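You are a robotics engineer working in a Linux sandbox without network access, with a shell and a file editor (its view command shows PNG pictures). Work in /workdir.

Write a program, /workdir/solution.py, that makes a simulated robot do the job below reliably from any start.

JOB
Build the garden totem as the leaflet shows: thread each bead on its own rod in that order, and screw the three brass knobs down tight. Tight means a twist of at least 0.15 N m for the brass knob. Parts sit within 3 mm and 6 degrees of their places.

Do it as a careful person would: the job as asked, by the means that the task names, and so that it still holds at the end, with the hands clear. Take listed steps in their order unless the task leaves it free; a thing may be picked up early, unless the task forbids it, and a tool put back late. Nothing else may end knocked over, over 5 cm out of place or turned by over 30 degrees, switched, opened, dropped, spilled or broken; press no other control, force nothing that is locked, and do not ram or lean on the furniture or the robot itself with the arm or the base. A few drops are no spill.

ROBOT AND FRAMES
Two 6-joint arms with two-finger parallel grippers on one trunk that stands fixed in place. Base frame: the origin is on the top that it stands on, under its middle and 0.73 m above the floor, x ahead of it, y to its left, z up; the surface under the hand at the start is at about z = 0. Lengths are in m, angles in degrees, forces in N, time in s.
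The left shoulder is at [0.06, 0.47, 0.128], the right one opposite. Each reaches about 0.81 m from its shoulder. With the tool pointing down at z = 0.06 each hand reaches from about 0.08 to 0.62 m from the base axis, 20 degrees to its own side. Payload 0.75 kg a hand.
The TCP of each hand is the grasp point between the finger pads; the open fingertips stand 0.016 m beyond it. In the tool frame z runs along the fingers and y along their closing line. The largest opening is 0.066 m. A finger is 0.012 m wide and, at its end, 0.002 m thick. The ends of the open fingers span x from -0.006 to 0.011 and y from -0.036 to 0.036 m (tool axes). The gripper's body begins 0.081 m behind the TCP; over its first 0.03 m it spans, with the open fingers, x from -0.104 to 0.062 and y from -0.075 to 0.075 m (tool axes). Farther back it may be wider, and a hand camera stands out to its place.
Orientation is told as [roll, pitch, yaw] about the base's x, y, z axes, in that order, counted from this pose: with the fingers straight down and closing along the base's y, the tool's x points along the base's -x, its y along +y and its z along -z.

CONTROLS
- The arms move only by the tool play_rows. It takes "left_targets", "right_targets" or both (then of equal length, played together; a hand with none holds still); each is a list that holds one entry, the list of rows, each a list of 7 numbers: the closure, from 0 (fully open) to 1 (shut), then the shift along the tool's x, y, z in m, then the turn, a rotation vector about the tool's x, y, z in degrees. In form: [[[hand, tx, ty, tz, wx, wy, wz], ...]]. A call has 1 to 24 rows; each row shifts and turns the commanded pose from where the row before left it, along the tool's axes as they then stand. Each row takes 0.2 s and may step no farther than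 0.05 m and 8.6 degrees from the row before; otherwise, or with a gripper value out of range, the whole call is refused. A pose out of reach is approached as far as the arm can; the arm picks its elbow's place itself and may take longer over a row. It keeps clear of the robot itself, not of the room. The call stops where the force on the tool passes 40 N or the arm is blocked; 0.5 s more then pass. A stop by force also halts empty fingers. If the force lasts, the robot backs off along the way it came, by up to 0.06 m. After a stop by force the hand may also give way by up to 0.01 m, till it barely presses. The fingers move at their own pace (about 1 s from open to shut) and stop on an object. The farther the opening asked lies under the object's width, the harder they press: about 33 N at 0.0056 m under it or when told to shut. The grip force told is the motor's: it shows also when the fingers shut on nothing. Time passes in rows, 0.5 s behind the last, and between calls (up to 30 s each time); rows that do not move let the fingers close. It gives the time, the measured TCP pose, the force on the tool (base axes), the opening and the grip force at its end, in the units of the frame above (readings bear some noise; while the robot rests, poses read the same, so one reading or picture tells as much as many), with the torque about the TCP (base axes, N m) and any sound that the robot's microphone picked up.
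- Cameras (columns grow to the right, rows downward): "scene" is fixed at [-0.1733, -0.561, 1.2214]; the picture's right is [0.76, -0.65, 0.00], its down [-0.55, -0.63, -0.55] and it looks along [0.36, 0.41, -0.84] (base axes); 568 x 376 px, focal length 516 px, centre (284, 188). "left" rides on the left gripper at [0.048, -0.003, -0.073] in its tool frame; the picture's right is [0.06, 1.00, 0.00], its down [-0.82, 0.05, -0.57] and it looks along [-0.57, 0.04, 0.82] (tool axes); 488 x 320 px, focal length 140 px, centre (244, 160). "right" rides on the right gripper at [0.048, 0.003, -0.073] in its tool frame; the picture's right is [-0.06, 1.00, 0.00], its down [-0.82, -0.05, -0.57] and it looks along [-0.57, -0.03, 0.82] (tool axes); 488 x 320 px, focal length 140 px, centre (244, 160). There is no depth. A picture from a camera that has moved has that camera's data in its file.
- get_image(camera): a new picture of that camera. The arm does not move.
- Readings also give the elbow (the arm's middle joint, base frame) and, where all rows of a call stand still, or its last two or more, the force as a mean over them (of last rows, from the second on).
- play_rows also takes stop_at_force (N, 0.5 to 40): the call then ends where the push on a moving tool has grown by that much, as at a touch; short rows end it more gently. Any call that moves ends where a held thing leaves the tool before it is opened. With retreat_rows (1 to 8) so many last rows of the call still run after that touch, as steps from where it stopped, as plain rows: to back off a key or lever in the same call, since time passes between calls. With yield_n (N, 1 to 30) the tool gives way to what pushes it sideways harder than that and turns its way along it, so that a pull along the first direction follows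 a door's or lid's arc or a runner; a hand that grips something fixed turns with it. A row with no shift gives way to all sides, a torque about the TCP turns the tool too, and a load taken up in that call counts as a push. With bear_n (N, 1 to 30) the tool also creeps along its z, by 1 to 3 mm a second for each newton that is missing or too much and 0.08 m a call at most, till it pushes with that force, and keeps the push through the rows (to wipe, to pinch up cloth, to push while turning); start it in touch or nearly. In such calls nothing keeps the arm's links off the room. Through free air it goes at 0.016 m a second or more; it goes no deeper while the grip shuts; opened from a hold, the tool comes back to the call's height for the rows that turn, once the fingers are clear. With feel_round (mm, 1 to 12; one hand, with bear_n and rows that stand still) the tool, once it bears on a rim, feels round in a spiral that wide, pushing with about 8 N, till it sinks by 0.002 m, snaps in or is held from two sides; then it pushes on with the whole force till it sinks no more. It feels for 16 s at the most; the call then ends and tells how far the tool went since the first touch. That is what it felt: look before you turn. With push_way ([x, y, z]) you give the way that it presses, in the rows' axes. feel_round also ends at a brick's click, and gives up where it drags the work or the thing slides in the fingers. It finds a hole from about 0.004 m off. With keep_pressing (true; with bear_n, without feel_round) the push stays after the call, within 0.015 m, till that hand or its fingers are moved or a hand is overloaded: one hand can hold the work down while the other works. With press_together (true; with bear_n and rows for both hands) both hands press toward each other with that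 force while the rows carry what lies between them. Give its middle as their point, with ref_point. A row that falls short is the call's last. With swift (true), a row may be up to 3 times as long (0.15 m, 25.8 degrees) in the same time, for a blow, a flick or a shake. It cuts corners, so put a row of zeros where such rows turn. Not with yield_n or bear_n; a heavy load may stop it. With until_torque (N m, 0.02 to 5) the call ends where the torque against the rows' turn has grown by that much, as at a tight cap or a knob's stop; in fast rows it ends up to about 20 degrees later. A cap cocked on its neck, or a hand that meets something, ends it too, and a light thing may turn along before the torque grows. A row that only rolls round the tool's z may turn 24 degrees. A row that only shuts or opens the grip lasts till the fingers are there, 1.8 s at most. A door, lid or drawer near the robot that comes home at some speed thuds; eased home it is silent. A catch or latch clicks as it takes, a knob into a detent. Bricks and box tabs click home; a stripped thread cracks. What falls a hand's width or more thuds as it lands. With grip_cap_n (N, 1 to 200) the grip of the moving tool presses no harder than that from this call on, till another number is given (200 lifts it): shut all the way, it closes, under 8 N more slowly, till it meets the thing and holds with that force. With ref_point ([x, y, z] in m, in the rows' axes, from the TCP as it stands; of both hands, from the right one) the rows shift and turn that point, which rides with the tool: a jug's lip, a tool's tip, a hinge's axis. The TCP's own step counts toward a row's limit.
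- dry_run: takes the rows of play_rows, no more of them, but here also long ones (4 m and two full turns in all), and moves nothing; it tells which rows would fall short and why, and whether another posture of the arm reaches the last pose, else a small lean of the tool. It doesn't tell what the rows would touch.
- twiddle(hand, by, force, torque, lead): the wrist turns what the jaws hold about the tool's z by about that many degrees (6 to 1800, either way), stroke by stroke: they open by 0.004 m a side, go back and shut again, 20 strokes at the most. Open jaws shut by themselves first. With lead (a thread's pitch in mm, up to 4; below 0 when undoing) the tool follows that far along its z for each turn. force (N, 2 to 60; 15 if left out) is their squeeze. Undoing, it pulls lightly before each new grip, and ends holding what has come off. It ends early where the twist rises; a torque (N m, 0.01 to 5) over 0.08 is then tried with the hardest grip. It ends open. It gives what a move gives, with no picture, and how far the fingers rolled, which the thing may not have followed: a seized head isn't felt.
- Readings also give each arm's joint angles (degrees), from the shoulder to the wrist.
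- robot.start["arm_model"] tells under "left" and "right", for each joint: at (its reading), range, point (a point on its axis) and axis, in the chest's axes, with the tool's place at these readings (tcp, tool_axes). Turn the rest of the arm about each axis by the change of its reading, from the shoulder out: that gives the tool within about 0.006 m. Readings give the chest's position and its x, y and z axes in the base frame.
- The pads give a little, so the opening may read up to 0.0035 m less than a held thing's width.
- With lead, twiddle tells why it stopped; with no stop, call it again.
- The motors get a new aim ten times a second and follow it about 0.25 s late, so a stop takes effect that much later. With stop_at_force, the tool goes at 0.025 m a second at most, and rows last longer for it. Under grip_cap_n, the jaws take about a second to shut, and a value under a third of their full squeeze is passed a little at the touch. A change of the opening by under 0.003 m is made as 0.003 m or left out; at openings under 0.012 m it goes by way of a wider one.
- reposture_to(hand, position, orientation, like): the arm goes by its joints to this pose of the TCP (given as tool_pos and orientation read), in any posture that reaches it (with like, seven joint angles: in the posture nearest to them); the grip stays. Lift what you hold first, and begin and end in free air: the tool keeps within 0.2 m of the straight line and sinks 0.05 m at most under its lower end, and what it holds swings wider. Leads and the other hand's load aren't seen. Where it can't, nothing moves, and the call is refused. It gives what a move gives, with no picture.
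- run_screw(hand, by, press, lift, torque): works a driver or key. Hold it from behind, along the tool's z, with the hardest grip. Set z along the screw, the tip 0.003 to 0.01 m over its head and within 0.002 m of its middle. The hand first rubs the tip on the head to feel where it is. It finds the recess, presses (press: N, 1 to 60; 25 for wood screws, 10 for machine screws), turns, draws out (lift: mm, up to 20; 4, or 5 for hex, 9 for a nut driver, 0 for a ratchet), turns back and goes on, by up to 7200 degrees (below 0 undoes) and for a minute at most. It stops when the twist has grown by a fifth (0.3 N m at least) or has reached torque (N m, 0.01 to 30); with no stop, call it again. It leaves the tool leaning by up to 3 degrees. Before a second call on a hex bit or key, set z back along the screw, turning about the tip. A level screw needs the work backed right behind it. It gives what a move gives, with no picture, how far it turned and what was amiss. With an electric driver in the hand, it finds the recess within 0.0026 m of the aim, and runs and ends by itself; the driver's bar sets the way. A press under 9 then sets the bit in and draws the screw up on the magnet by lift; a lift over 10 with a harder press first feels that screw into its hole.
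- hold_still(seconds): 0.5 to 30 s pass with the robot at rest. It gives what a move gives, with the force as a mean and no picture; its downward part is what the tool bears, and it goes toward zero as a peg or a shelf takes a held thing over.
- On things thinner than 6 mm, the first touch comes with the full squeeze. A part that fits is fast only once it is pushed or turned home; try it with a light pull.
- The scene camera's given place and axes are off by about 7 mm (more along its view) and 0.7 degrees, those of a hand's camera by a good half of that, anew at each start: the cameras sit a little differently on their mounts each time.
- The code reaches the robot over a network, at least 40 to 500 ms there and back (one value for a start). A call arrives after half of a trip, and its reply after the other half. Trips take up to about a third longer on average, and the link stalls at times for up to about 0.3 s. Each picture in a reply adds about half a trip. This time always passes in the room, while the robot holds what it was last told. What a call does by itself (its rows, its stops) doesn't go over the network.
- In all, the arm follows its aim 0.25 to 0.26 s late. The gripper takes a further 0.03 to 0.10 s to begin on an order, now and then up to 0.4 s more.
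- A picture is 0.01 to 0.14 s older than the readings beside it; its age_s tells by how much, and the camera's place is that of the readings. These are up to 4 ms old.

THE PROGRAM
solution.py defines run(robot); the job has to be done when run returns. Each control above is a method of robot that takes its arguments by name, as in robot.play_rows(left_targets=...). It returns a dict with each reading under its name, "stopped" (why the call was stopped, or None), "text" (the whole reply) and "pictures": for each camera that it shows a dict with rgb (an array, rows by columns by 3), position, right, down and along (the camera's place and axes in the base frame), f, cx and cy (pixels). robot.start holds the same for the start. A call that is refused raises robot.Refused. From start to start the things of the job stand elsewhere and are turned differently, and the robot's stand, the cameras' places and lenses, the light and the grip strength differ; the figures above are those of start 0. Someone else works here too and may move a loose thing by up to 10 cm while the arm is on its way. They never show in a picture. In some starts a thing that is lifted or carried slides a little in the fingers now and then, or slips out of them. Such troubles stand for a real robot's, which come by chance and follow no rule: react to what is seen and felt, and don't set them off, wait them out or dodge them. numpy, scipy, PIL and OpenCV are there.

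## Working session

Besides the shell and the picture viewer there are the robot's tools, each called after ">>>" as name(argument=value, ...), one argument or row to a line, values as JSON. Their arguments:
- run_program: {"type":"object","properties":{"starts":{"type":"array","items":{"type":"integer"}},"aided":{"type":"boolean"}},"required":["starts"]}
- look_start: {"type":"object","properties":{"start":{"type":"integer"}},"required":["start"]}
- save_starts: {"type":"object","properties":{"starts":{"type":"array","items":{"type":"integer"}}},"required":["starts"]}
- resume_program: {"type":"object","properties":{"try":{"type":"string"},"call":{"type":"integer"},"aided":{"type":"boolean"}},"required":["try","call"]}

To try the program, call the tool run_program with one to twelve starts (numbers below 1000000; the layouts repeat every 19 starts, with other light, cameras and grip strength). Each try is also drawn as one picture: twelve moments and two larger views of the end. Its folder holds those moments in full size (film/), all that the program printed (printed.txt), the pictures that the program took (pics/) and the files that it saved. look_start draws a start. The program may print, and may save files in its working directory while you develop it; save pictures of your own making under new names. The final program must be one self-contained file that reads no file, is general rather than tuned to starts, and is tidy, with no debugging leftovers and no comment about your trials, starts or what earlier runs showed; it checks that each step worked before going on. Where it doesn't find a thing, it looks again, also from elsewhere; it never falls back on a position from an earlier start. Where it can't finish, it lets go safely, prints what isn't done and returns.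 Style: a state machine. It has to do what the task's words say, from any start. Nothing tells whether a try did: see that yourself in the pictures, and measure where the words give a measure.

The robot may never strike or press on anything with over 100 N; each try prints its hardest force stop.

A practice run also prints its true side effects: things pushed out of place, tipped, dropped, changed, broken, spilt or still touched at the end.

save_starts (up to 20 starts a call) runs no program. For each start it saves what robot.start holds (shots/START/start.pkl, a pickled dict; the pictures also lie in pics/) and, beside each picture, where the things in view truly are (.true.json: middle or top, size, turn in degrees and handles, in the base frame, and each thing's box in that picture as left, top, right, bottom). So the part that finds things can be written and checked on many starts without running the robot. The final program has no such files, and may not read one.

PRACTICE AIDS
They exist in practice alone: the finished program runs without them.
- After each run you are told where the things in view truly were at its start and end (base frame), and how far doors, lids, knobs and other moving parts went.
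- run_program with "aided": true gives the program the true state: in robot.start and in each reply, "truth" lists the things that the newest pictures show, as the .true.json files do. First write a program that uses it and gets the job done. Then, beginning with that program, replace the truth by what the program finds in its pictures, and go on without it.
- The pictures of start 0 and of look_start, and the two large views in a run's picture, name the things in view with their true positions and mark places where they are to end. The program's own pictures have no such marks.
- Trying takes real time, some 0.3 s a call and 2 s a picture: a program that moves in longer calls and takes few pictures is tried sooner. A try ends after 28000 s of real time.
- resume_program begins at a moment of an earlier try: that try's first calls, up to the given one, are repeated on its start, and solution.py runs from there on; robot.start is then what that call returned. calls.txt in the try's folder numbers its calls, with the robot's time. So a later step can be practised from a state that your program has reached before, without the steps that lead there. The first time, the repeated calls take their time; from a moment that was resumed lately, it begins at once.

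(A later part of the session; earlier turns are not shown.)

```bash
cd /workdir && cat src/p2_vision.py
```

```text
# ---------------------------------------------------------------------------------------------
# Pictures, and fitting known solids to the edges in them
# ---------------------------------------------------------------------------------------------

def ramp(value, low, high):
    return np.clip((value - low) / (high - low), 0, 1)


# How well a colour suits a material, from its log redness, yellowness and lightness against wood.
MATERIALS = {
    "green": lambda r, y, light: ramp(-r, 0.12, 0.3) * ramp(0.6 * y - r, 0.1, 0.3),
    "blue": lambda r, y, light: ramp(-y, 0.28, 0.5),
    "brown": lambda r, y, light: ramp(r - 0.5 * y, 0.05, 0.15) * ramp(r, 0, 0.1),
    "yellow": lambda r, y, light: ramp(y, 0.15, 0.4),
    "brass": lambda r, y, light: ramp(y, 0.12, 0.35),
    "white": lambda r, y, light: (ramp(-r - y, 0.08, 0.2) * ramp(light, -0.7, -0.3)
                                  * ramp(-np.hypot(r, y), -0.42, -0.3)),
    "wood": lambda r, y, light: ramp(r + y, -0.17, -0.07) * ramp(-np.hypot(r, y), -0.22, -0.12),
    "slate": lambda r, y, light: (ramp(-r - y, 0.1, 0.25) * ramp(-light, -0.1, 0.15)
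                                  * ramp(-np.hypot(r, y), -0.5, -0.38)),
    "dark": lambda r, y, light: ramp(-light, 0.2, 1.1),
}

# Two edges of a finger that meet its tip, as the hand camera sees them; y counts from the pad.
FINGER_EDGES = np.array([[0.0150, 0.0139, -0.015], [0.0084, 0.0007, 0.016],
                         [-0.0016, 0.0006, 0.016], [-0.0141, 0.0035, -0.025]])
FINGER_ROOT = np.array([[0.019, 0.025, -0.036], [0.019, 0.09, -0.04], [0.02, 0.09, -0.07],
                        [-0.028, 0.005, -0.07]])


class Unknown:
    """Six numbers that a fit may change; each is held to zero by its spread."""

    def __init__(self, spread):
        self.loosen(spread)

    def loosen(self, spread):
        self.spread, self.value = np.array(spread, float), np.zeros(6)

    def shift(self, step):
        self.value = self.value + step


class Calibration:
    """How one arm's joints and its camera differ from what the readings say."""

    def __init__(self, side, picture, position, axes):
        self.side = side
        self.camera_position = (picture["position"] - position) @ axes
        self.camera_axes = axes.T @ picture_axes(picture)
        self.joints = Unknown(np.array([0.9, 0.6, 0.7, 2.3, 1.5, 2.3]) * DEG)
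        self.mount = Unknown([0.004] * 3 + [0.4 * DEG] * 3)
        self.wood = np.log([150.0, 129.0, 104.0])


def picture_axes(picture):
    return np.stack([picture["right"], picture["down"], picture["along"]], 1)


class View:
    """A hand camera's picture, placed by the arm's calibration."""

    def __init__(self, calibration, picture, gap):
        self.calibration, self.gap = calibration, gap
        self.rgb = picture["rgb"].astype(np.float32)
        self.size = np.array(self.rgb.shape[1::-1])
        self.focal, self.centre = picture["f"], np.array([picture["cx"], picture["cy"]]) - 0.5
        axes = picture_axes(picture) @ calibration.camera_axes.T
        position = picture["position"] - axes @ calibration.camera_position
        self.reading = inverse(calibration.side, position, axes)
        self.play = Unknown([0.03 * DEG] * 6)
        self.place()

    def place(self):
        calibration, mount = self.calibration, self.calibration.mount.value
        self.joints = self.reading + calibration.joints.value + self.play.value
        self.tool_position, self.tool_axes = forward(calibration.side, self.joints)
        self.position = self.tool_position + self.tool_axes @ (calibration.camera_position
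                                                               + mount[:3])
        self.axes = self.tool_axes @ rotation(mount[3:]) @ calibration.camera_axes
        self.bare = self.cover()

    def project(self, points):
        local = (points - self.position) @ self.axes
        depth = local[..., 2]
        return self.centre + self.focal * local[..., :2] / np.maximum(depth, 1e-3)[..., None], depth

    def rays(self, pixels):
        flat = (pixels - self.centre) / self.focal
        return flat @ self.axes[:, :2].T + self.axes[:, 2]

    def on_level(self, pixels, height):
        rays = self.rays(pixels)
        return self.position + rays * (height - self.position[2]) / np.minimum(rays[..., 2:], -0.05)

    def sample(self, pixels):
        return cv2.remap(self.rgb, pixels.astype(np.float32), None, cv2.INTER_LINEAR,
                         borderMode=cv2.BORDER_REPLICATE)

    def tint(self, colours):
        red, green, blue = np.moveaxis(np.log(colours + 4) - self.calibration.wood, -1, 0)
        return red - green, green - blue, (red + green + blue) / 3

    def finger(self, points, sign):
        return self.tool_position + ((points + [0, self.gap / 2, 0]) * [1, sign, 1]) @ self.tool_axes.T

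    def cover(self, bodies=(), fingers=True):
        """For each pixel, the height of the highest solid in it: what is lower is hidden there."""
        solids = [(contour.level, contour.points) for body in bodies
                  for contour in body.contours(self) if contour.solid]
        if fingers:
            solids += [(np.inf, self.finger(np.r_[FINGER_EDGES, FINGER_ROOT], sign))
                       for sign in (1, -1)]
        cover = np.full(self.rgb.shape[:2], -1, np.float32)
        for level, points in sorted(solids, key=lambda solid: solid[0]):
            pixels, depth = self.project(points)
            if np.sum(depth > 0.01) >= 3:
                hull = cv2.convexHull(pixels[depth > 0.01].round().astype(np.int32))
                cv2.fillConvexPoly(cover, hull, float(level))
                cv2.polylines(cover, [hull], True, float(level), 7 if level == np.inf else 3)
        cover[:2] = cover[-16:] = cover[:, :2] = cover[:, -2:] = np.inf
        return cover

    def sees(self, points, cover, level):
        pixels, depth = self.project(points)
        cells = np.clip(pixels.round(), 0, self.size - 1).astype(int)
        return (depth > 0.02) & (cover[cells[..., 1], cells[..., 0]] <= level + 0.004)


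@dataclass
class Contour:
    """An edge to look for: the outline of some points, with the materials on its two sides."""
    points: np.ndarray
    level: float
    inside: str = None
    outside: str = None
    trust: float = 0.0        # what an edge counts for that has other colours beside it
    solid: bool = False
    closed: bool = True


class Body(Unknown):
    """A rigid thing; a fit shifts and turns it along the axes of its frame."""
    held, frame = False, np.eye(3)

    def __init__(self, position, axes=np.eye(3), spread=np.zeros(6)):
        super().__init__(spread)
        self.position, self.axes = np.array(position, float), axes

    def shift(self, step):
        super().shift(step)
        self.position = self.position + self.frame @ step[:3]
        self.axes = rotation(self.frame @ step[3:]) @ self.axes

    def world(self, points):
        return self.position + points @ self.axes.T

    def local(self, points):
        return (points - self.position) @ self.axes


class Part(Body):
    """A bead or a knob."""

    def __init__(self, kind, position, axis=UP, spread=np.zeros(6)):
        super().__init__(position, swing(UP, axis), spread)
        self.kind, self.colour, self.shape = kind, kind.split()[0], shape_of(kind)

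    @property
    def axis(self):
        return self.axes[:, 2]

    @property
    def tilt(self):
        return np.arccos(np.clip(abs(self.axis[2]) if self.shape.symmetric else self.axis[2], -1, 1))

    def contours(self, view):
        level, (radius, height) = 1.0 if self.held else self.position[2], self.shape.face
        trust = 0.35 if self.colour == "white" or "barrel" in self.kind else 0.0
        found = [Contour(self.world(self.shape.points), level, self.colour, None, trust, True)]
        for end in (height, -height)[:1 + self.shape.symmetric]:
            sight = view.position - self.position - end * self.axis
            facing = np.sign(end) * unit(sight) @ self.axis
            if facing > 0.35 and self.shape.symmetric:
                found.append(Contour(self.world(circle(radius, end)), level, None, self.colour, trust))
            if facing > 0.5:
                found.append(Contour(self.world(circle(*self.shape.hole * [1, np.sign(end)])),
                                     level, "dark"))
        return found


def box_points(size):
    """Points along the edges of a box's top and bottom, with the origin in the middle of its top."""
    run = np.linspace(-0.5, 0.5, 12)
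    ring = [(u, v) for w in run for u, v in ((w, 0.5), (w, -0.5), (0.5, w), (-0.5, w))]
    return np.array([(u, v, drop) for u, v in ring for drop in (0, -1)]) * size


class Slab(Body):
    """A flat box of the size SIZE, placed by the middle of its top."""
    SIZE = None

    def inside(self, points):
        """How far inside its edge these points lie, seen from above."""
        x, y, _ = np.moveaxis(abs(self.local(points)), -1, 0)
        return np.minimum(self.SIZE[0] / 2 - x, self.SIZE[1] / 2 - y)

    def distance(self, points):
        return np.maximum(-self.inside(points), points[..., 2] - self.position[2])

    def ground(self, points):
        return np.where(self.inside(points) > 0, self.position[2], 0.0)


class Board(Slab):
    SIZE, POINTS = BOARD_SIZE, box_points(BOARD_SIZE)

    def contours(self, view):
        return [Contour(self.world(self.POINTS), 0.0, "wood")]


class Leaflet(Body):
    """The sheet on its stand: x runs up it from the middle of its foot, z points off its face."""
    PANEL = box_points([0.072, 0.174, 0]) + [0.042, -0.106, 0]
    SHEET = box_points(SHEET_SIZE) + [SHEET_SIZE[0] / 2, 0, 0]

    def contours(self, view):
        return [Contour(self.world(self.PANEL), 0.0, "dark"),
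                Contour(self.world(self.SHEET), 0.0, trust=0.3)]


class Base(Slab):
    """The totem's base with its rods; stacks holds the kinds that each rod bears."""
    SIZE, POINTS = BASE_SIZE, box_points(BASE_SIZE)

    def __init__(self, position, axes, spread):
        super().__init__(position, axes, spread)
        self.stacks = [[] for _ in LEAFLET]

    def on_rod(self, rod, height):
        return self.world(np.array([0, ROD_PLACES[rod], height]))

    def tip(self, rod):
        return self.on_rod(rod, stack_height(LEAFLET[rod]) + THREAD)

    def top(self, rod):
        return self.on_rod(rod, stack_height(self.stacks[rod]))

    @property
    def level(self):
        """The small rotation that takes the vertical to the rods' direction."""
        return swing(UP, self.axes[:, 2])

    def dragged(self, rod, pull):
        """The base as it would stand after a pull on a rod, which it follows like a trailer."""
        moved = Base(self.position, self.axes, self.spread)
        for step in [pull / 5] * 5:
            pivot = moved.on_rod(rod, 0)
            lever = pivot - moved.position
            moved.axes = turn(2, np.cross(lever, step)[2] / (lever @ lever + 0.065 ** 2)) @ moved.axes
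            moved.position = moved.position + pivot + step - moved.on_rod(rod, 0)
        return moved

    def contours(self, view):
        top = self.world(self.POINTS[::2])
        found = [Contour(top, self.position[2], "slate", "wood", solid=True)]
        for rod, stack in enumerate(self.stacks):
            if KNOB not in stack:
                ends = [end + circle(ROD_RADIUS, 0, 12) for end in (self.top(rod), self.tip(rod))]
                found.append(Contour(np.concatenate(ends), self.tip(rod)[2], trust=0.5, solid=True))
        return found


class Fingers(Body):
    """The open fingers: they ride with the camera, so they show how it is mounted."""
    held = True

    def contours(self, view):
        return [Contour(view.finger(FINGER_EDGES, sign)[::-sign], 0.0, "dark", closed=False)
                for sign in (1, -1)]


@dataclass
class Edges:
    """What was found along a contour, point by point."""
    points: np.ndarray
    normals: np.ndarray     # in the picture, outwards
    offsets: np.ndarray     # how many pixels farther out the edge lies
    clarity: np.ndarray     # from 0 to 1
    lengths: np.ndarray     # how much of the contour each point stands for


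def trace(view, contour, cover, reach):
    """Search across a contour for its edge, by up to reach pixels; None if it is out of sight."""
    pixels, depth = view.project(contour.points)
    order = np.flatnonzero(depth > 0.02)
    if len(order) < 3:
        return None
    if contour.closed:
        hull = cv2.convexHull(pixels[order].astype(np.float32), returnPoints=False)[:, 0]
        order = order[np.r_[hull, hull[0]]]
    steps = np.diff(pixels[order], axis=0)
    arc = np.r_[0, np.cumsum(np.hypot(*steps.T) + 1e-9)]
    spacing = np.clip(arc[-1] / 40, 1.2, 5)
    marks = np.arange(0.5, arc[-1], spacing)
    edge = np.searchsorted(arc, marks) - 1
    share = ((marks - arc[edge]) / np.diff(arc)[edge])[:, None]
    points = contour.points[order[edge]] * (1 - share) + contour.points[order[edge + 1]] * share
    seen = view.sees(points, cover, contour.level)
    if seen.sum() < 5:
        return None
    points, normals = points[seen], unit(steps[edge[seen], ::-1] * [1, -1])
    pixels, depth = view.project(points)

    offsets = np.arange(-2 * reach - 4, 2 * reach + 5) / 2
    colours = view.sample(pixels[:, None] + offsets[:, None] * normals[:, None])
    inner, outer = colours[:, 2:-6] + colours[:, 3:-5], colours[:, 5:-3] + colours[:, 6:-2]
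    contrast = np.linalg.norm(outer - inner, axis=2) / ((outer + inner).mean(2) + 120)
    gate, tint = np.full(contrast.shape, contour.trust), view.tint(colours)
    for material, sign in ((contour.inside, 1), (contour.outside, -1)):
        if material:
            suits = MATERIALS[material](*tint)
            suits = (suits[:, :-2] + suits[:, 1:-1] + suits[:, 2:]) / 3
            gate = np.maximum(gate, sign * (suits[:, :-6] - suits[:, 6:]))
    offsets, rows = offsets[4:-4], np.arange(len(points))
    merit = np.sqrt(contrast) * gate * np.exp(-0.5 * (offsets / reach) ** 2)
    best = np.clip(merit.argmax(1), 1, len(offsets) - 2)
    for _ in range(2):
        best = np.clip(best - 1 + np.argmax([contrast[rows, best + k] for k in (-1, 0, 1)], 0),
                       1, len(offsets) - 2)
    before, peak, after = (contrast[rows, best + k] for k in (-1, 0, 1))
    bend = np.minimum(before - 2 * peak + after, -1e-6)
    found = offsets[best] + np.clip((before - after) / (4 * bend), -0.5, 0.5)
    clarity = gate[rows, best] * ramp(peak, 0.01, 0.08)
    return Edges(points, normals, found, clarity, spacing * depth / view.focal)


def trace_body(view, body, cover, reach):
    traces = [trace(view, contour, cover, reach) for contour in body.contours(view)]
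    columns = zip(*(vars(edges).values() for edges in traces if edges))
    return Edges(*map(np.concatenate, columns)) if any(traces) else None


def wrenches(view, edges):
    """How many pixels each point moves along its normal per shift and turn about the origin."""
    local = (edges.points - view.position) @ view.axes
    depth = local[:, 2:]
    slope = np.c_[edges.normals, -np.sum(edges.normals * local[:, :2] / depth, 1)]
    push = (slope * view.focal / depth) @ view.axes.T
    return np.c_[push, np.cross(edges.points, push)]


def twists(centre, axes):
    """Columns for shifts along these axes and turns about them, through the centre."""
    return np.block([[axes, np.cross(centre, axes.T).T], [np.zeros((3, 3)), axes]])


def adjust(bodies, views, reaches, others=(), calibrate=False):
    """Move the bodies, and with calibrate the cameras, till their contours lie on the edges."""
    held = any(body.held for body in bodies)
    unknowns = [body for body in bodies if body.spread.any()]
    if calibrate:
        calibrations = list(dict.fromkeys(view.calibration for view in views))
        unknowns += [u for c in calibrations for u in (c.joints, c.mount)]
        unknowns += [view.play for view in views]
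    slots = {unknown: np.arange(6) + 6 * k for k, unknown in enumerate(unknowns)}
    stiffness = np.concatenate([np.maximum(u.spread, 1e-6) ** -2.0 for u in unknowns])
    covers = [{False: view.cover(others) if others else view.bare,
               True: view.cover(fingers=False) if held else None} for view in views]
    for reach in reaches:
        terms = []
        for (view, cover), body in product(zip(views, covers), bodies):
            edges = trace_body(view, body, cover[body.held], reach)
            if not edges:
                continue
            motions = {body: twists(body.position, body.frame)} if body in slots else {}
            if calibrate:
                motions[view.calibration.mount] = -twists(view.position, view.tool_axes)
            if calibrate and not body.held:
                joints = -joint_twists(view.calibration.side, view.joints)
                motions[view.calibration.joints] = motions[view.play] = joints
            terms.append((edges, np.concatenate([slots[unknown] for unknown in motions]),
                          wrenches(view, edges) @ np.hstack(list(motions.values()))))
        pull = -stiffness * np.concatenate([unknown.value for unknown in unknowns])
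        step = np.zeros(len(pull))
        for scale in (reach, reach / 2, reach / 4):
            matrix, vector = np.diag(stiffness), pull.copy()
            for edges, columns, jacobian in terms:
                miss = (edges.offsets - jacobian @ step[columns]) / max(scale, 0.5)
                weighted = jacobian.T * (2 * edges.clarity / (1 + miss ** 2))
                matrix[np.ix_(columns, columns)] += weighted @ jacobian
                vector[columns] += weighted @ edges.offsets
            step = np.linalg.solve(matrix, vector)
        for unknown, slot in slots.items():
            unknown.shift(step[slot])
        for view in views if calibrate else ():
            view.place()


def evidence(body, views, others=()):
    """How much of a body's contours lies on clear edges, and how much is in sight, per view."""
    total = np.zeros(2)
    for view in views:
        edges = trace_body(view, body, view.cover(others, fingers=not body.held), 2)
        if edges:
            on_edge = edges.clarity * np.exp(-(edges.offsets / 1.1) ** 2)
            total += edges.lengths @ on_edge, edges.lengths.sum()
    return total / max(len(views), 1)


def agreement(body, views, others=()):
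    """The share, from 0 to 1, of a body's visible contours that lies on clear edges."""
    confirmed, in_sight = evidence(body, views, others)
    return confirmed / max(in_sight, 1e-6)
```

```bash
cd /workdir && cat src/p3_scene.py src/p4_arm.py
```

```text
# ---------------------------------------------------------------------------------------------
# Finding the things on the table
# ---------------------------------------------------------------------------------------------

GLAZES = ("green", "blue", "brown", "yellow", "white")
FLAT = [0.05, 0.05, 0.0007, 0.3 * DEG, 0.3 * DEG, 0.1]     # spreads of a part that sits flat
FREE = [0.05, 0.05, 0.006, 0.4, 0.4, 0.4]                  # and of one that may lie anyhow
STANDING = [0.05, 0.05, 0.001, 0.6 * DEG, 0.6 * DEG, 0.1]  # and of the base
SEEN = 0.3                                                 # agreement that shows a thing is there


def grid(xs, ys, height):
    return np.stack([*np.meshgrid(xs, ys, indexing="ij"), np.full((len(xs), len(ys)), height)], -1)


def learn_wood(views):
    """Take each camera's colour for the board, whose middle lies straight ahead of the robot."""
    points = grid(np.arange(0.24, 0.44, 0.01), np.arange(-0.3, 0.31, 0.01), BOARD_SIZE[2])
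    for calibration in {view.calibration for view in views}:
        colours = [view.sample(view.project(points)[0])[view.sees(points, view.bare, 0)]
                   for view in views if view.calibration is calibration]
        logs = np.log(np.concatenate(colours) + 4)
        light = logs.mean(1, keepdims=True)
        calibration.wood = np.median(logs - light, 0) + np.median(light)


def blobs(view):
    """Patches of a part's size in a glaze that stands out, as (glaze, pixel, height)."""
    tint = view.tint(cv2.GaussianBlur(view.rgb, (0, 0), 0.6))
    for glaze in GLAZES[:-1]:
        mask = ((MATERIALS[glaze](*tint) > 0.5) & (view.bare < 0)).astype(np.uint8)
        for outline in cv2.findContours(mask, cv2.RETR_EXTERNAL, cv2.CHAIN_APPROX_SIMPLE)[0]:
            moments = cv2.moments(cv2.convexHull(outline))
            if moments["m00"] >= 6:
                pixel = np.array([moments["m10"], moments["m01"]]) / moments["m00"]
                depth = view.project(view.on_level(pixel, 0.023))[1]
                area = moments["m00"] * (depth / view.focal) ** 2 / np.linalg.norm(view.rays(pixel))
                if 0.012 < 2 * np.sqrt(area / np.pi) < 0.07:
                    yield glaze, pixel, 0.023


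def holes(view):
    """Dark pits in a bare clay face, as (the glaze round it or else "barrel", pixel, height)."""
    light = cv2.GaussianBlur(np.log(view.rgb[..., 0] + 20), (0, 0), 0.8)
    pits = (light == cv2.erode(light, np.ones((7, 7)))) & (view.bare < 0)
    pits &= cv2.blur(light, (9, 9)) - light > 0.08
    for pixel in np.argwhere(pits)[:, ::-1].astype(float):
        rings = view.on_level(pixel, 0.031) + [circle(0.0075, 0), circle(0.015, -0.003)]
        face, body = np.moveaxis(view.tint(view.sample(view.project(rings)[0])), 1, 0)
        depth = np.sort(face[2])[1] - view.tint(view.sample(pixel[None, None]))[2].item()
        if depth > 0.25 and MATERIALS["wood"](*face).mean() > 0.4:
            share, glaze = max((MATERIALS[glaze](*body).mean(), glaze) for glaze in GLAZES)
            yield glaze if share > 0.4 else "barrel", pixel, 0.031


def sightings(view):
    return [(word, pixel, height) for word, pixel, height in (*blobs(view), *holes(view))
            if within_sight(view, view.on_level(pixel, height))]


def within_sight(view, point):
    sight = view.position - point
    return np.linalg.norm(sight) < 0.48 and unit(sight)[2] > 0.45 and -0.1 < point[0] < 0.8


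def align_views(views):
    """A first calibration: the joint offsets that bring all sightings of a part together."""
    seen = [(view, word, pixel, height) for view in views for word, pixel, height in sightings(view)
            if view.on_level(pixel, height)[0] < 0.47]
    alike = np.array([[a[0] is not b[0] and a[1] == b[1] for b in seen] for a in seen])
    calibrations = list(dict.fromkeys(view.calibration for view in views))
    stiffness = np.concatenate([c.joints.spread for c in calibrations]) ** -2.0
    for blur in np.geomspace(0.02, 0.004, 10):
        motions = {view: joint_twists(view.calibration.side, view.joints) for view in views}
        points, jacobian = np.zeros((len(seen), 2)), np.zeros((len(seen), 2, len(stiffness)))
        for k, (view, _, pixel, height) in enumerate(seen):
            point, ray = view.on_level(pixel, height), view.rays(pixel)
            moves = motions[view][:3] + np.cross(motions[view][3:].T, point).T
            slot = 6 * calibrations.index(view.calibration)
            points[k] = point[:2]
            jacobian[k, :, slot:slot + 6] = moves[:2] - np.outer(ray[:2] / ray[2], moves[2])
        bonds = alike * np.exp(-np.sum((points[:, None] - points) ** 2, 2) / (2 * blur ** 2))
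        bonds /= np.sqrt(np.outer(bonds.sum(1) + 1, bonds.sum(1) + 1)) * blur ** 2
        springs = np.diag(bonds.sum(1)) - bonds
        pull = -stiffness * np.concatenate([c.joints.value for c in calibrations])
        matrix = np.diag(stiffness)
        for axis in range(2):
            matrix += jacobian[:, axis].T @ springs @ jacobian[:, axis]
            pull -= jacobian[:, axis].T @ springs @ points[:, axis]
        for calibration, step in zip(calibrations, np.linalg.solve(matrix, pull).reshape(-1, 6)):
            calibration.joints.shift(step)
        for view in views:
            view.place()


def overlay(views, points, material):
    """How well each point of a grid suits a material, mostly by the nearest views of it."""
    total, weights = 0, 1e-3
    for view in views:
        weight = view.sees(points, view.bare, 0) / np.sum((points - view.position) ** 2, -1) ** 2
        suits = MATERIALS[material](*view.tint(view.sample(view.project(points)[0])))
        total, weights = total + weight * suits, weights + weight
    return (total / weights).astype(np.float32)


def find_rectangle(views, material, size, height):
    """The place and axes of the level rectangle that best stands out as this material."""
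    cell = 0.005
    points = grid(np.arange(0.05, 0.62, cell), np.arange(-0.55, 0.55, cell), height)
    suits = overlay(views, points, material)
    span = np.arange(-int(size[1] / cell * 0.7), int(size[1] / cell * 0.7) + 1) * cell
    best = []
    for yaw in np.arange(-90, 90, 4) * DEG:
        outside = (abs(grid(span, span, 0) @ turn(2, yaw)) - size / 2)[..., :2].max(-1)
        inner, rim = outside < 0, (outside >= 0) & (outside < 0.025)
        kernel = (inner / inner.sum() - rim / rim.sum()).astype(np.float32)
        match = cv2.filter2D(suits, -1, kernel, borderType=cv2.BORDER_REPLICATE)
        best.append((match.max(), yaw, match.argmax()))
    _, yaw, cell_index = max(best)
    return points.reshape(-1, 3)[cell_index], turn(2, yaw)


def best_views(views, point, count):
    """Near views that show a point, from directions as different as there are."""
    views = [view for view in views if within_sight(view, point)
             and view.sees(point + circle(0.015, 0, 4), view.bare, 0).all()]
    chosen = []

    def cost(view):
        sight = view.position - point
        repeats = sum(np.exp(-angle_between(sight, c.position - point) / 0.3) for c in chosen)
        return np.linalg.norm(sight) * (1 + repeats)

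    while views and len(chosen) < count:
        chosen.append(min(views, key=cost))
        views.remove(chosen[-1])
    return chosen


def seeds(views):
    """Places at which several sightings agree, each with a word of the kinds it may be."""
    seen = {}
    for view in views:
        for word, pixel, height in sightings(view):
            seen.setdefault(word, []).append(view.on_level(pixel, height)[:2])
    for word, points in seen.items():
        points = np.array(points)
        while len(points):
            apart = np.linalg.norm(points[:, None] - points, axis=2)
            middle = np.exp(-(apart / 0.008) ** 2).sum(1).argmax()
            group = points[apart[middle] < 0.011]
            place = np.r_[group.mean(0), 0.02]
            if len(group) >= min(2, len(best_views(views, place, 3)) / 2):
                yield word, place
            points = points[apart[middle] > 0.019]


def lying_axes(kind):
    """The ways other than flat in which a kind may come to rest."""
    tilts, count = ((40, 125), 6) if kind == KNOB else ((35, 90), 4)
    return [turn(2, azimuth) @ turn(1, tilt * DEG) @ UP for tilt in tilts
            for azimuth in np.arange(count) * (np.pi if tilt == 90 else 2 * np.pi) / count]


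class Scene:
    """Where everything is. Loose parts are those that still have to go on a rod."""

    def __init__(self, views):
        learn_wood(views)
        adjust([Fingers(np.zeros(3))], views[::2], (20, 10, 5), calibrate=True)
        for view in views:
            view.place()
        align_views(views)
        place, axes = find_rectangle(views, "wood", BOARD_SIZE, BOARD_SIZE[2])
        self.board = Board(place, axes, [0.02, 0.02, 0, 0, 0, 0.05])
        adjust([self.board], views, (6, 3))
        self.leaflet = max((self.try_leaflet(across, views[::2]) for across in (-0.06, -0.02, 0.02, 0.06)),
                           key=lambda leaflet: agreement(leaflet, views[::2]))
        self.base, self.loose = None, []
        self.find_base(views)
        self.find_parts(views)
        self.refine(views)

    def try_leaflet(self, across, views):
        """Fit the leaflet, which stands behind the board, from a guess of how far to the left."""
        leaflet = Leaflet(self.board.world(BOARD_SIZE * [0.5, 0, -1] + [0.04, across, 0]),
                          self.board.axes @ turn(1, SHEET_LEAN - np.pi / 2),
                          [0.02, 0.03, 0.001, 0.003, 0.01, 0.06])
        adjust([leaflet], views, (14, 8, 5, 3))
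        return leaflet

    def refine(self, views):
        """Fit all things and both calibrations together."""
        beads = [part for part in self.loose if part.kind != KNOB]
        adjust([self.board, self.base, *beads, Fingers(np.zeros(3))], views, (4, 3, 2),
               self.bodies(), calibrate=True)
        adjust([self.leaflet], views, (3, 2), self.bodies())
        for part in self.loose:
            self.settle(part, best_views(views, part.position, 5))

    def missing(self):
        kinds = BEADS + [KNOB] * len(LEAFLET)
        for kind in [part.kind for part in self.loose] + sum(self.base.stacks, []):
            kinds.remove(kind)
        return kinds

    def threaded(self):
        return [Part(kind, self.base.on_rod(rod, stack_height(stack[:k]) + shape_of(kind).half))
                for rod, stack in enumerate(self.base.stacks) for k, kind in enumerate(stack)]

    def bodies(self, without=None):
        return [body for body in [self.base, *self.loose, *self.threaded()] if body is not without]

    def find_base(self, views):
        """Look for the base, and tell its front by the label; True if it shows clearly."""
        height = BOARD_SIZE[2] + BASE_SIZE[2]
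        base = Base(*find_rectangle(views, "slate", BASE_SIZE, height), STANDING)
        adjust([base], views, (5, 3))
        label = grid(np.linspace(0.027, 0.038, 4), np.linspace(-0.04, 0.04, 12), 0)
        back, front = (overlay(views, base.world(label * sign), "dark").mean() for sign in (1, -1))
        if front > back:
            base.axes = base.axes @ turn(2, np.pi)
        if self.base:
            base.stacks = self.base.stacks
        self.base = base
        return agreement(base, best_views(views, base.position, 4), self.threaded()) > SEEN

    def try_part(self, kind, place, axis, views):
        """Fit one kind at a place; gives the length of contour that speaks for it, and the part."""
        part = Part(kind, place, axis, FREE)
        part.position[2] = self.board.ground(place) + part.shape.extent(-axis[2])
        adjust([part], views, (4, 3, 2))
        clearance = part.position[2] - part.shape.extent(-part.axis[2])
        if not -0.006 < clearance < BOARD_SIZE[2] + 0.008 or np.hypot(*part.value[:2]) > 0.02:
            return 0.0, part
        confirmed, in_sight = evidence(part, views)
        return confirmed - 0.2 * in_sight, part

    def find_parts(self, views):
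        """Look for all kinds that are missing, and take the best fits as loose parts."""
        wanted, tried = self.missing(), []

        def overlaps(place, radius):
            return any(np.hypot(*(place - part.position)[:2]) < 0.7 * (radius + part.shape.radius)
                       for part in self.loose)

        places = [(word, place, best_views(views, place, 3)) for word, place in seeds(views)
                  if self.leaflet.local(place)[2] > 0 or abs(self.leaflet.local(place)[1]) > 0.22]
        for upright, enough in ((True, 0.07), (False, 0.005)):
            for (word, place, near), kind in product(places, sorted(set(wanted))):
                suits = word in kind.replace("brass", "yellow")
                if suits and near and not overlaps(place, 0.005):
                    tried += [self.try_part(kind, place, axis, near)
                              for axis in ([UP] if upright else lying_axes(kind))]
            for score, part in sorted(tried, key=lambda trial: -trial[0]):
                if (score > enough and part.kind in wanted
                        and not overlaps(part.position, part.shape.radius)):
                    wanted.remove(part.kind)
                    self.loose.append(part)
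                    self.settle(part, best_views(views, part.position, 5))

    def settle(self, part, views):
        """Set a part flat on the board or table if it is nearly so, and fit it again."""
        edge = abs(self.board.inside(part.position))
        flat = part.tilt < (25 if edge > part.shape.radius else 8) * DEG
        if flat:
            part.axes = np.eye(3)
            part.position[2] = self.board.ground(part.position) + part.shape.half
        part.loosen(FLAT if flat else FREE)
        adjust([part], views, (3, 2), self.bodies(without=part))


# ---------------------------------------------------------------------------------------------
# Moving an arm
# ---------------------------------------------------------------------------------------------

WIDEST = 0.066                                # the gripper's largest opening
GENTLE, HARDEST = 15, 200                     # grip forces in N
ROWS_PER_CALL = 24
ROLL = np.eye(6)[5]


class Interrupted(Exception):
    """A move ended early, or there was no clear way for it."""


def strides(side, path):
    """How far the hand shifts and turns in each step of a path of joint angles."""
    positions, axes = forward(side, path)
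    back = np.swapaxes(axes[:-1], 1, 2)
    return (back @ np.diff(positions, axis=0)[..., None])[..., 0], rotation_vector(back @ axes[1:])


def step_count(side, start, goal, shift, angle):
    shifts, turns = strides(side, np.linspace(start, goal, 6))
    return np.maximum(np.linalg.norm(shifts, axis=1) / shift,
                      np.linalg.norm(turns, axis=1) / angle).sum()


def eased(steps):
    """Shares of a way that begins and ends softly and would take so many steps at full speed."""
    return (1 - np.cos(np.linspace(0, np.pi, int(steps * np.pi / 2) + 3)[1:, None])) / 2


class Lag:
    """How far each soft joint trails its aim, by its load and its way; it is learnt on the go."""

    def __init__(self):
        self.terms = DEG * np.array([[0, 0.14, 0, 0], [-0.2, 0.5, -0.96, 0.6], [0, 0.3, -0.4, 0.15],
                                     [0, 0.15, 0, 0], [0, 0.22, -0.25, 0], [0, 0.18, 0, 0]])
        self.doubt = np.tile(np.eye(4) * 0.5, (6, 1, 1))

    @staticmethod
    def causes(joints, way):
        upper, forearm, hand = np.sin(np.cumsum(joints[[1, 2, 4]]) + [ELBOW_OFFSET, 0, 0])
        load = np.array([0, upper + 0.6 * forearm + 0.15 * hand, forearm + 0.3 * hand, 0, hand, 0])
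        return np.stack([np.ones(6), way, load, way * abs(load)], 1)

    def predict(self, joints, way):
        return np.sum(self.terms * self.causes(joints, way), 1)

    def learn(self, joints, way, lag):
        misses = lag - self.predict(joints, way)
        for joint in np.flatnonzero((way != 0) & (abs(misses) < 0.9 * DEG)):
            causes = self.causes(joints, way)[joint]
            link = self.doubt[joint] @ causes
            gain = link / (causes @ link + 1)
            self.terms[joint] += gain * misses[joint]
            self.doubt[joint] += 0.002 * np.eye(4) - np.outer(gain, link)


class Arm:
    """An arm with its gripper and camera. It takes and gives true poses, not those it reads."""

    def __init__(self, robot, side):
        self.robot, self.side, self.lag, self.closure = robot, side, Lag(), 0.0
        self.note(robot.start)
        self.calibration = Calibration(side, robot.start["pictures"][side],
                                       *forward(side, self.reading))
        self.aim, self.aim_known = self.reading, False

    def note(self, reply):
        angles = Rotation.from_euler("xyz", reply[f"{self.side}_orientation"], degrees=True)
        self.reading = inverse(self.side, np.array(reply[f"{self.side}_tool_pos"]),
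                               angles.as_matrix() @ TOOL_DOWN)
        self.gap, self.twist = reply[f"{self.side}_finger_gap"], reply[f"{self.side}_torque"][2]
        return reply

    @property
    def joints(self):
        return self.reading + self.calibration.joints.value

    @property
    def pose(self):
        return forward(self.side, self.joints)

    def point(self, offset):
        position, axes = self.pose
        return position + axes @ offset

    def look(self):
        picture = self.robot.get_image(camera=self.side)["pictures"][self.side]
        view = View(self.calibration, picture, self.gap)
        self.reading = view.reading
        return view

    def play(self, aims, **options):
        """Send joint aims as rows; returns why the robot stopped early, or None."""
        for first in range(0, len(aims), ROWS_PER_CALL):
            batch = aims[first:first + ROWS_PER_CALL]
            shifts, turns = strides(self.side, np.array([self.aim, *batch]))
            rows = np.c_[np.full(len(batch), self.closure), shifts, turns / DEG].round(8).tolist()
            reply = self.note(self.robot.play_rows(**{f"{self.side}_targets": [rows]}, **options))
            self.aim = batch[-1]
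            if reply["stopped"] or "out of reach" in reply["text"]:
                self.aim, self.aim_known = self.reading, False
                return reply["stopped"] or "a pose was out of reach"
        return None

    def follow(self, path, free=True):
        """Go along a path of joint angles, aiming ahead by the lag; free means without touch."""
        path = np.array([self.joints, *path]) - self.calibration.joints.value
        ways = np.sign(np.diff(path, axis=0)) * (np.ptp(path, axis=0) > 0.08 * DEG)
        aims = [self.aim]
        for joints, way in zip(path, [ways[0], *ways]):
            aim = joints + self.lag.predict(joints, way)
            count = int(step_count(self.side, aims[-1], aim, 0.048, 8.3 * DEG)) + 1
            aims += list(np.linspace(aims[-1], aim, count + 1)[1:])
        stopped = self.play(aims[1:] + aims[-1:])
        if stopped or (free and np.linalg.norm(strides(self.side, [path[-1], self.reading])[0]) > 0.025):
            raise Interrupted(stopped or "the hand did not arrive")
        if free and self.aim_known:
            moved = (path[-1] - path[-8:][0]) * ways[-1] > 0.3 * DEG
            self.lag.learn(self.reading, ways[-1] * moved, self.aim - self.reading)

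    def travel(self, corners):
        """Go through free air by way of these joint angles."""
        if not self.aim_known:
            self.renew_aim()
        corners = [self.joints, *corners]
        self.follow(np.concatenate([
            start + (goal - start) * eased(step_count(self.side, start, goal, 0.04, 7.5 * DEG))
            for start, goal in zip(corners, corners[1:])]))

    def renew_aim(self):
        """Rows count from the aim before them, which a stop leaves unknown: set it outright."""
        self.aim = self.reading + self.lag.predict(self.reading, np.zeros(6))
        position, axes = forward(self.side, self.aim)
        angles = Rotation.from_matrix(axes @ TOOL_DOWN).as_euler("xyz", degrees=True)
        mirror = np.where([1, 0, 0, 1, 0, 1], -SIDES[self.side], 1)
        self.note(self.robot.reposture_to(
            hand=self.side, position=position.tolist(), orientation=angles.tolist(),
            like=np.insert(self.aim * mirror / DEG, 2, 0).tolist()))
        self.aim_known = True

    def move(self, offset, point, axes=None, step=0.012, free=True):
        """Bring a point of the hand to a point in the room, along a straight line."""
        start, start_axes = self.point(offset), self.pose[1]
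        turning = rotation_vector(start_axes.T @ (start_axes if axes is None else axes))
        shares = eased(max(np.linalg.norm(point - start) / step, np.linalg.norm(turning) / 0.08))
        poses = start_axes @ Rotation.from_rotvec(shares * turning).as_matrix()
        self.follow(inverse(self.side, start + shares * (point - start) - poses @ offset, poses), free)

    def shift(self, step, **options):
        self.move(np.zeros(3), self.pose[0] + step, **options)

    def centre(self, offset, point, tolerance):
        """Bring a point of the hand level with a point in the room, by small turns of the wrist."""
        for _ in range(4):
            miss = (point - self.point(offset))[:2]
            if np.linalg.norm(miss) < tolerance:
                return
            wrist = joint_twists(self.side, self.joints)[:, 3:5]
            moves = wrist[:3] + np.cross(wrist[3:].T, self.point(offset)).T
            turns = np.clip(np.linalg.solve(moves[:2], miss), -2 * DEG, 2 * DEG)
            self.follow([self.joints + np.r_[0, 0, 0, turns, 0]])

    def roll(self, angle, step=23 * DEG, **options):
        """Turn about the fingers' axis alone; returns why it stopped early, or None."""
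        angles = np.linspace(0, angle, int(abs(angle) / step) + 2)[1:, None]
        return self.play(self.aim + angles * ROLL, **options)

    def grip(self, force):
        self.closure = 1.0
        self.play([self.aim] * 2, grip_cap_n=force)

    def open(self, gap):
        self.closure = max(0.0, 1 - gap / WIDEST)
        self.play([self.aim])
```

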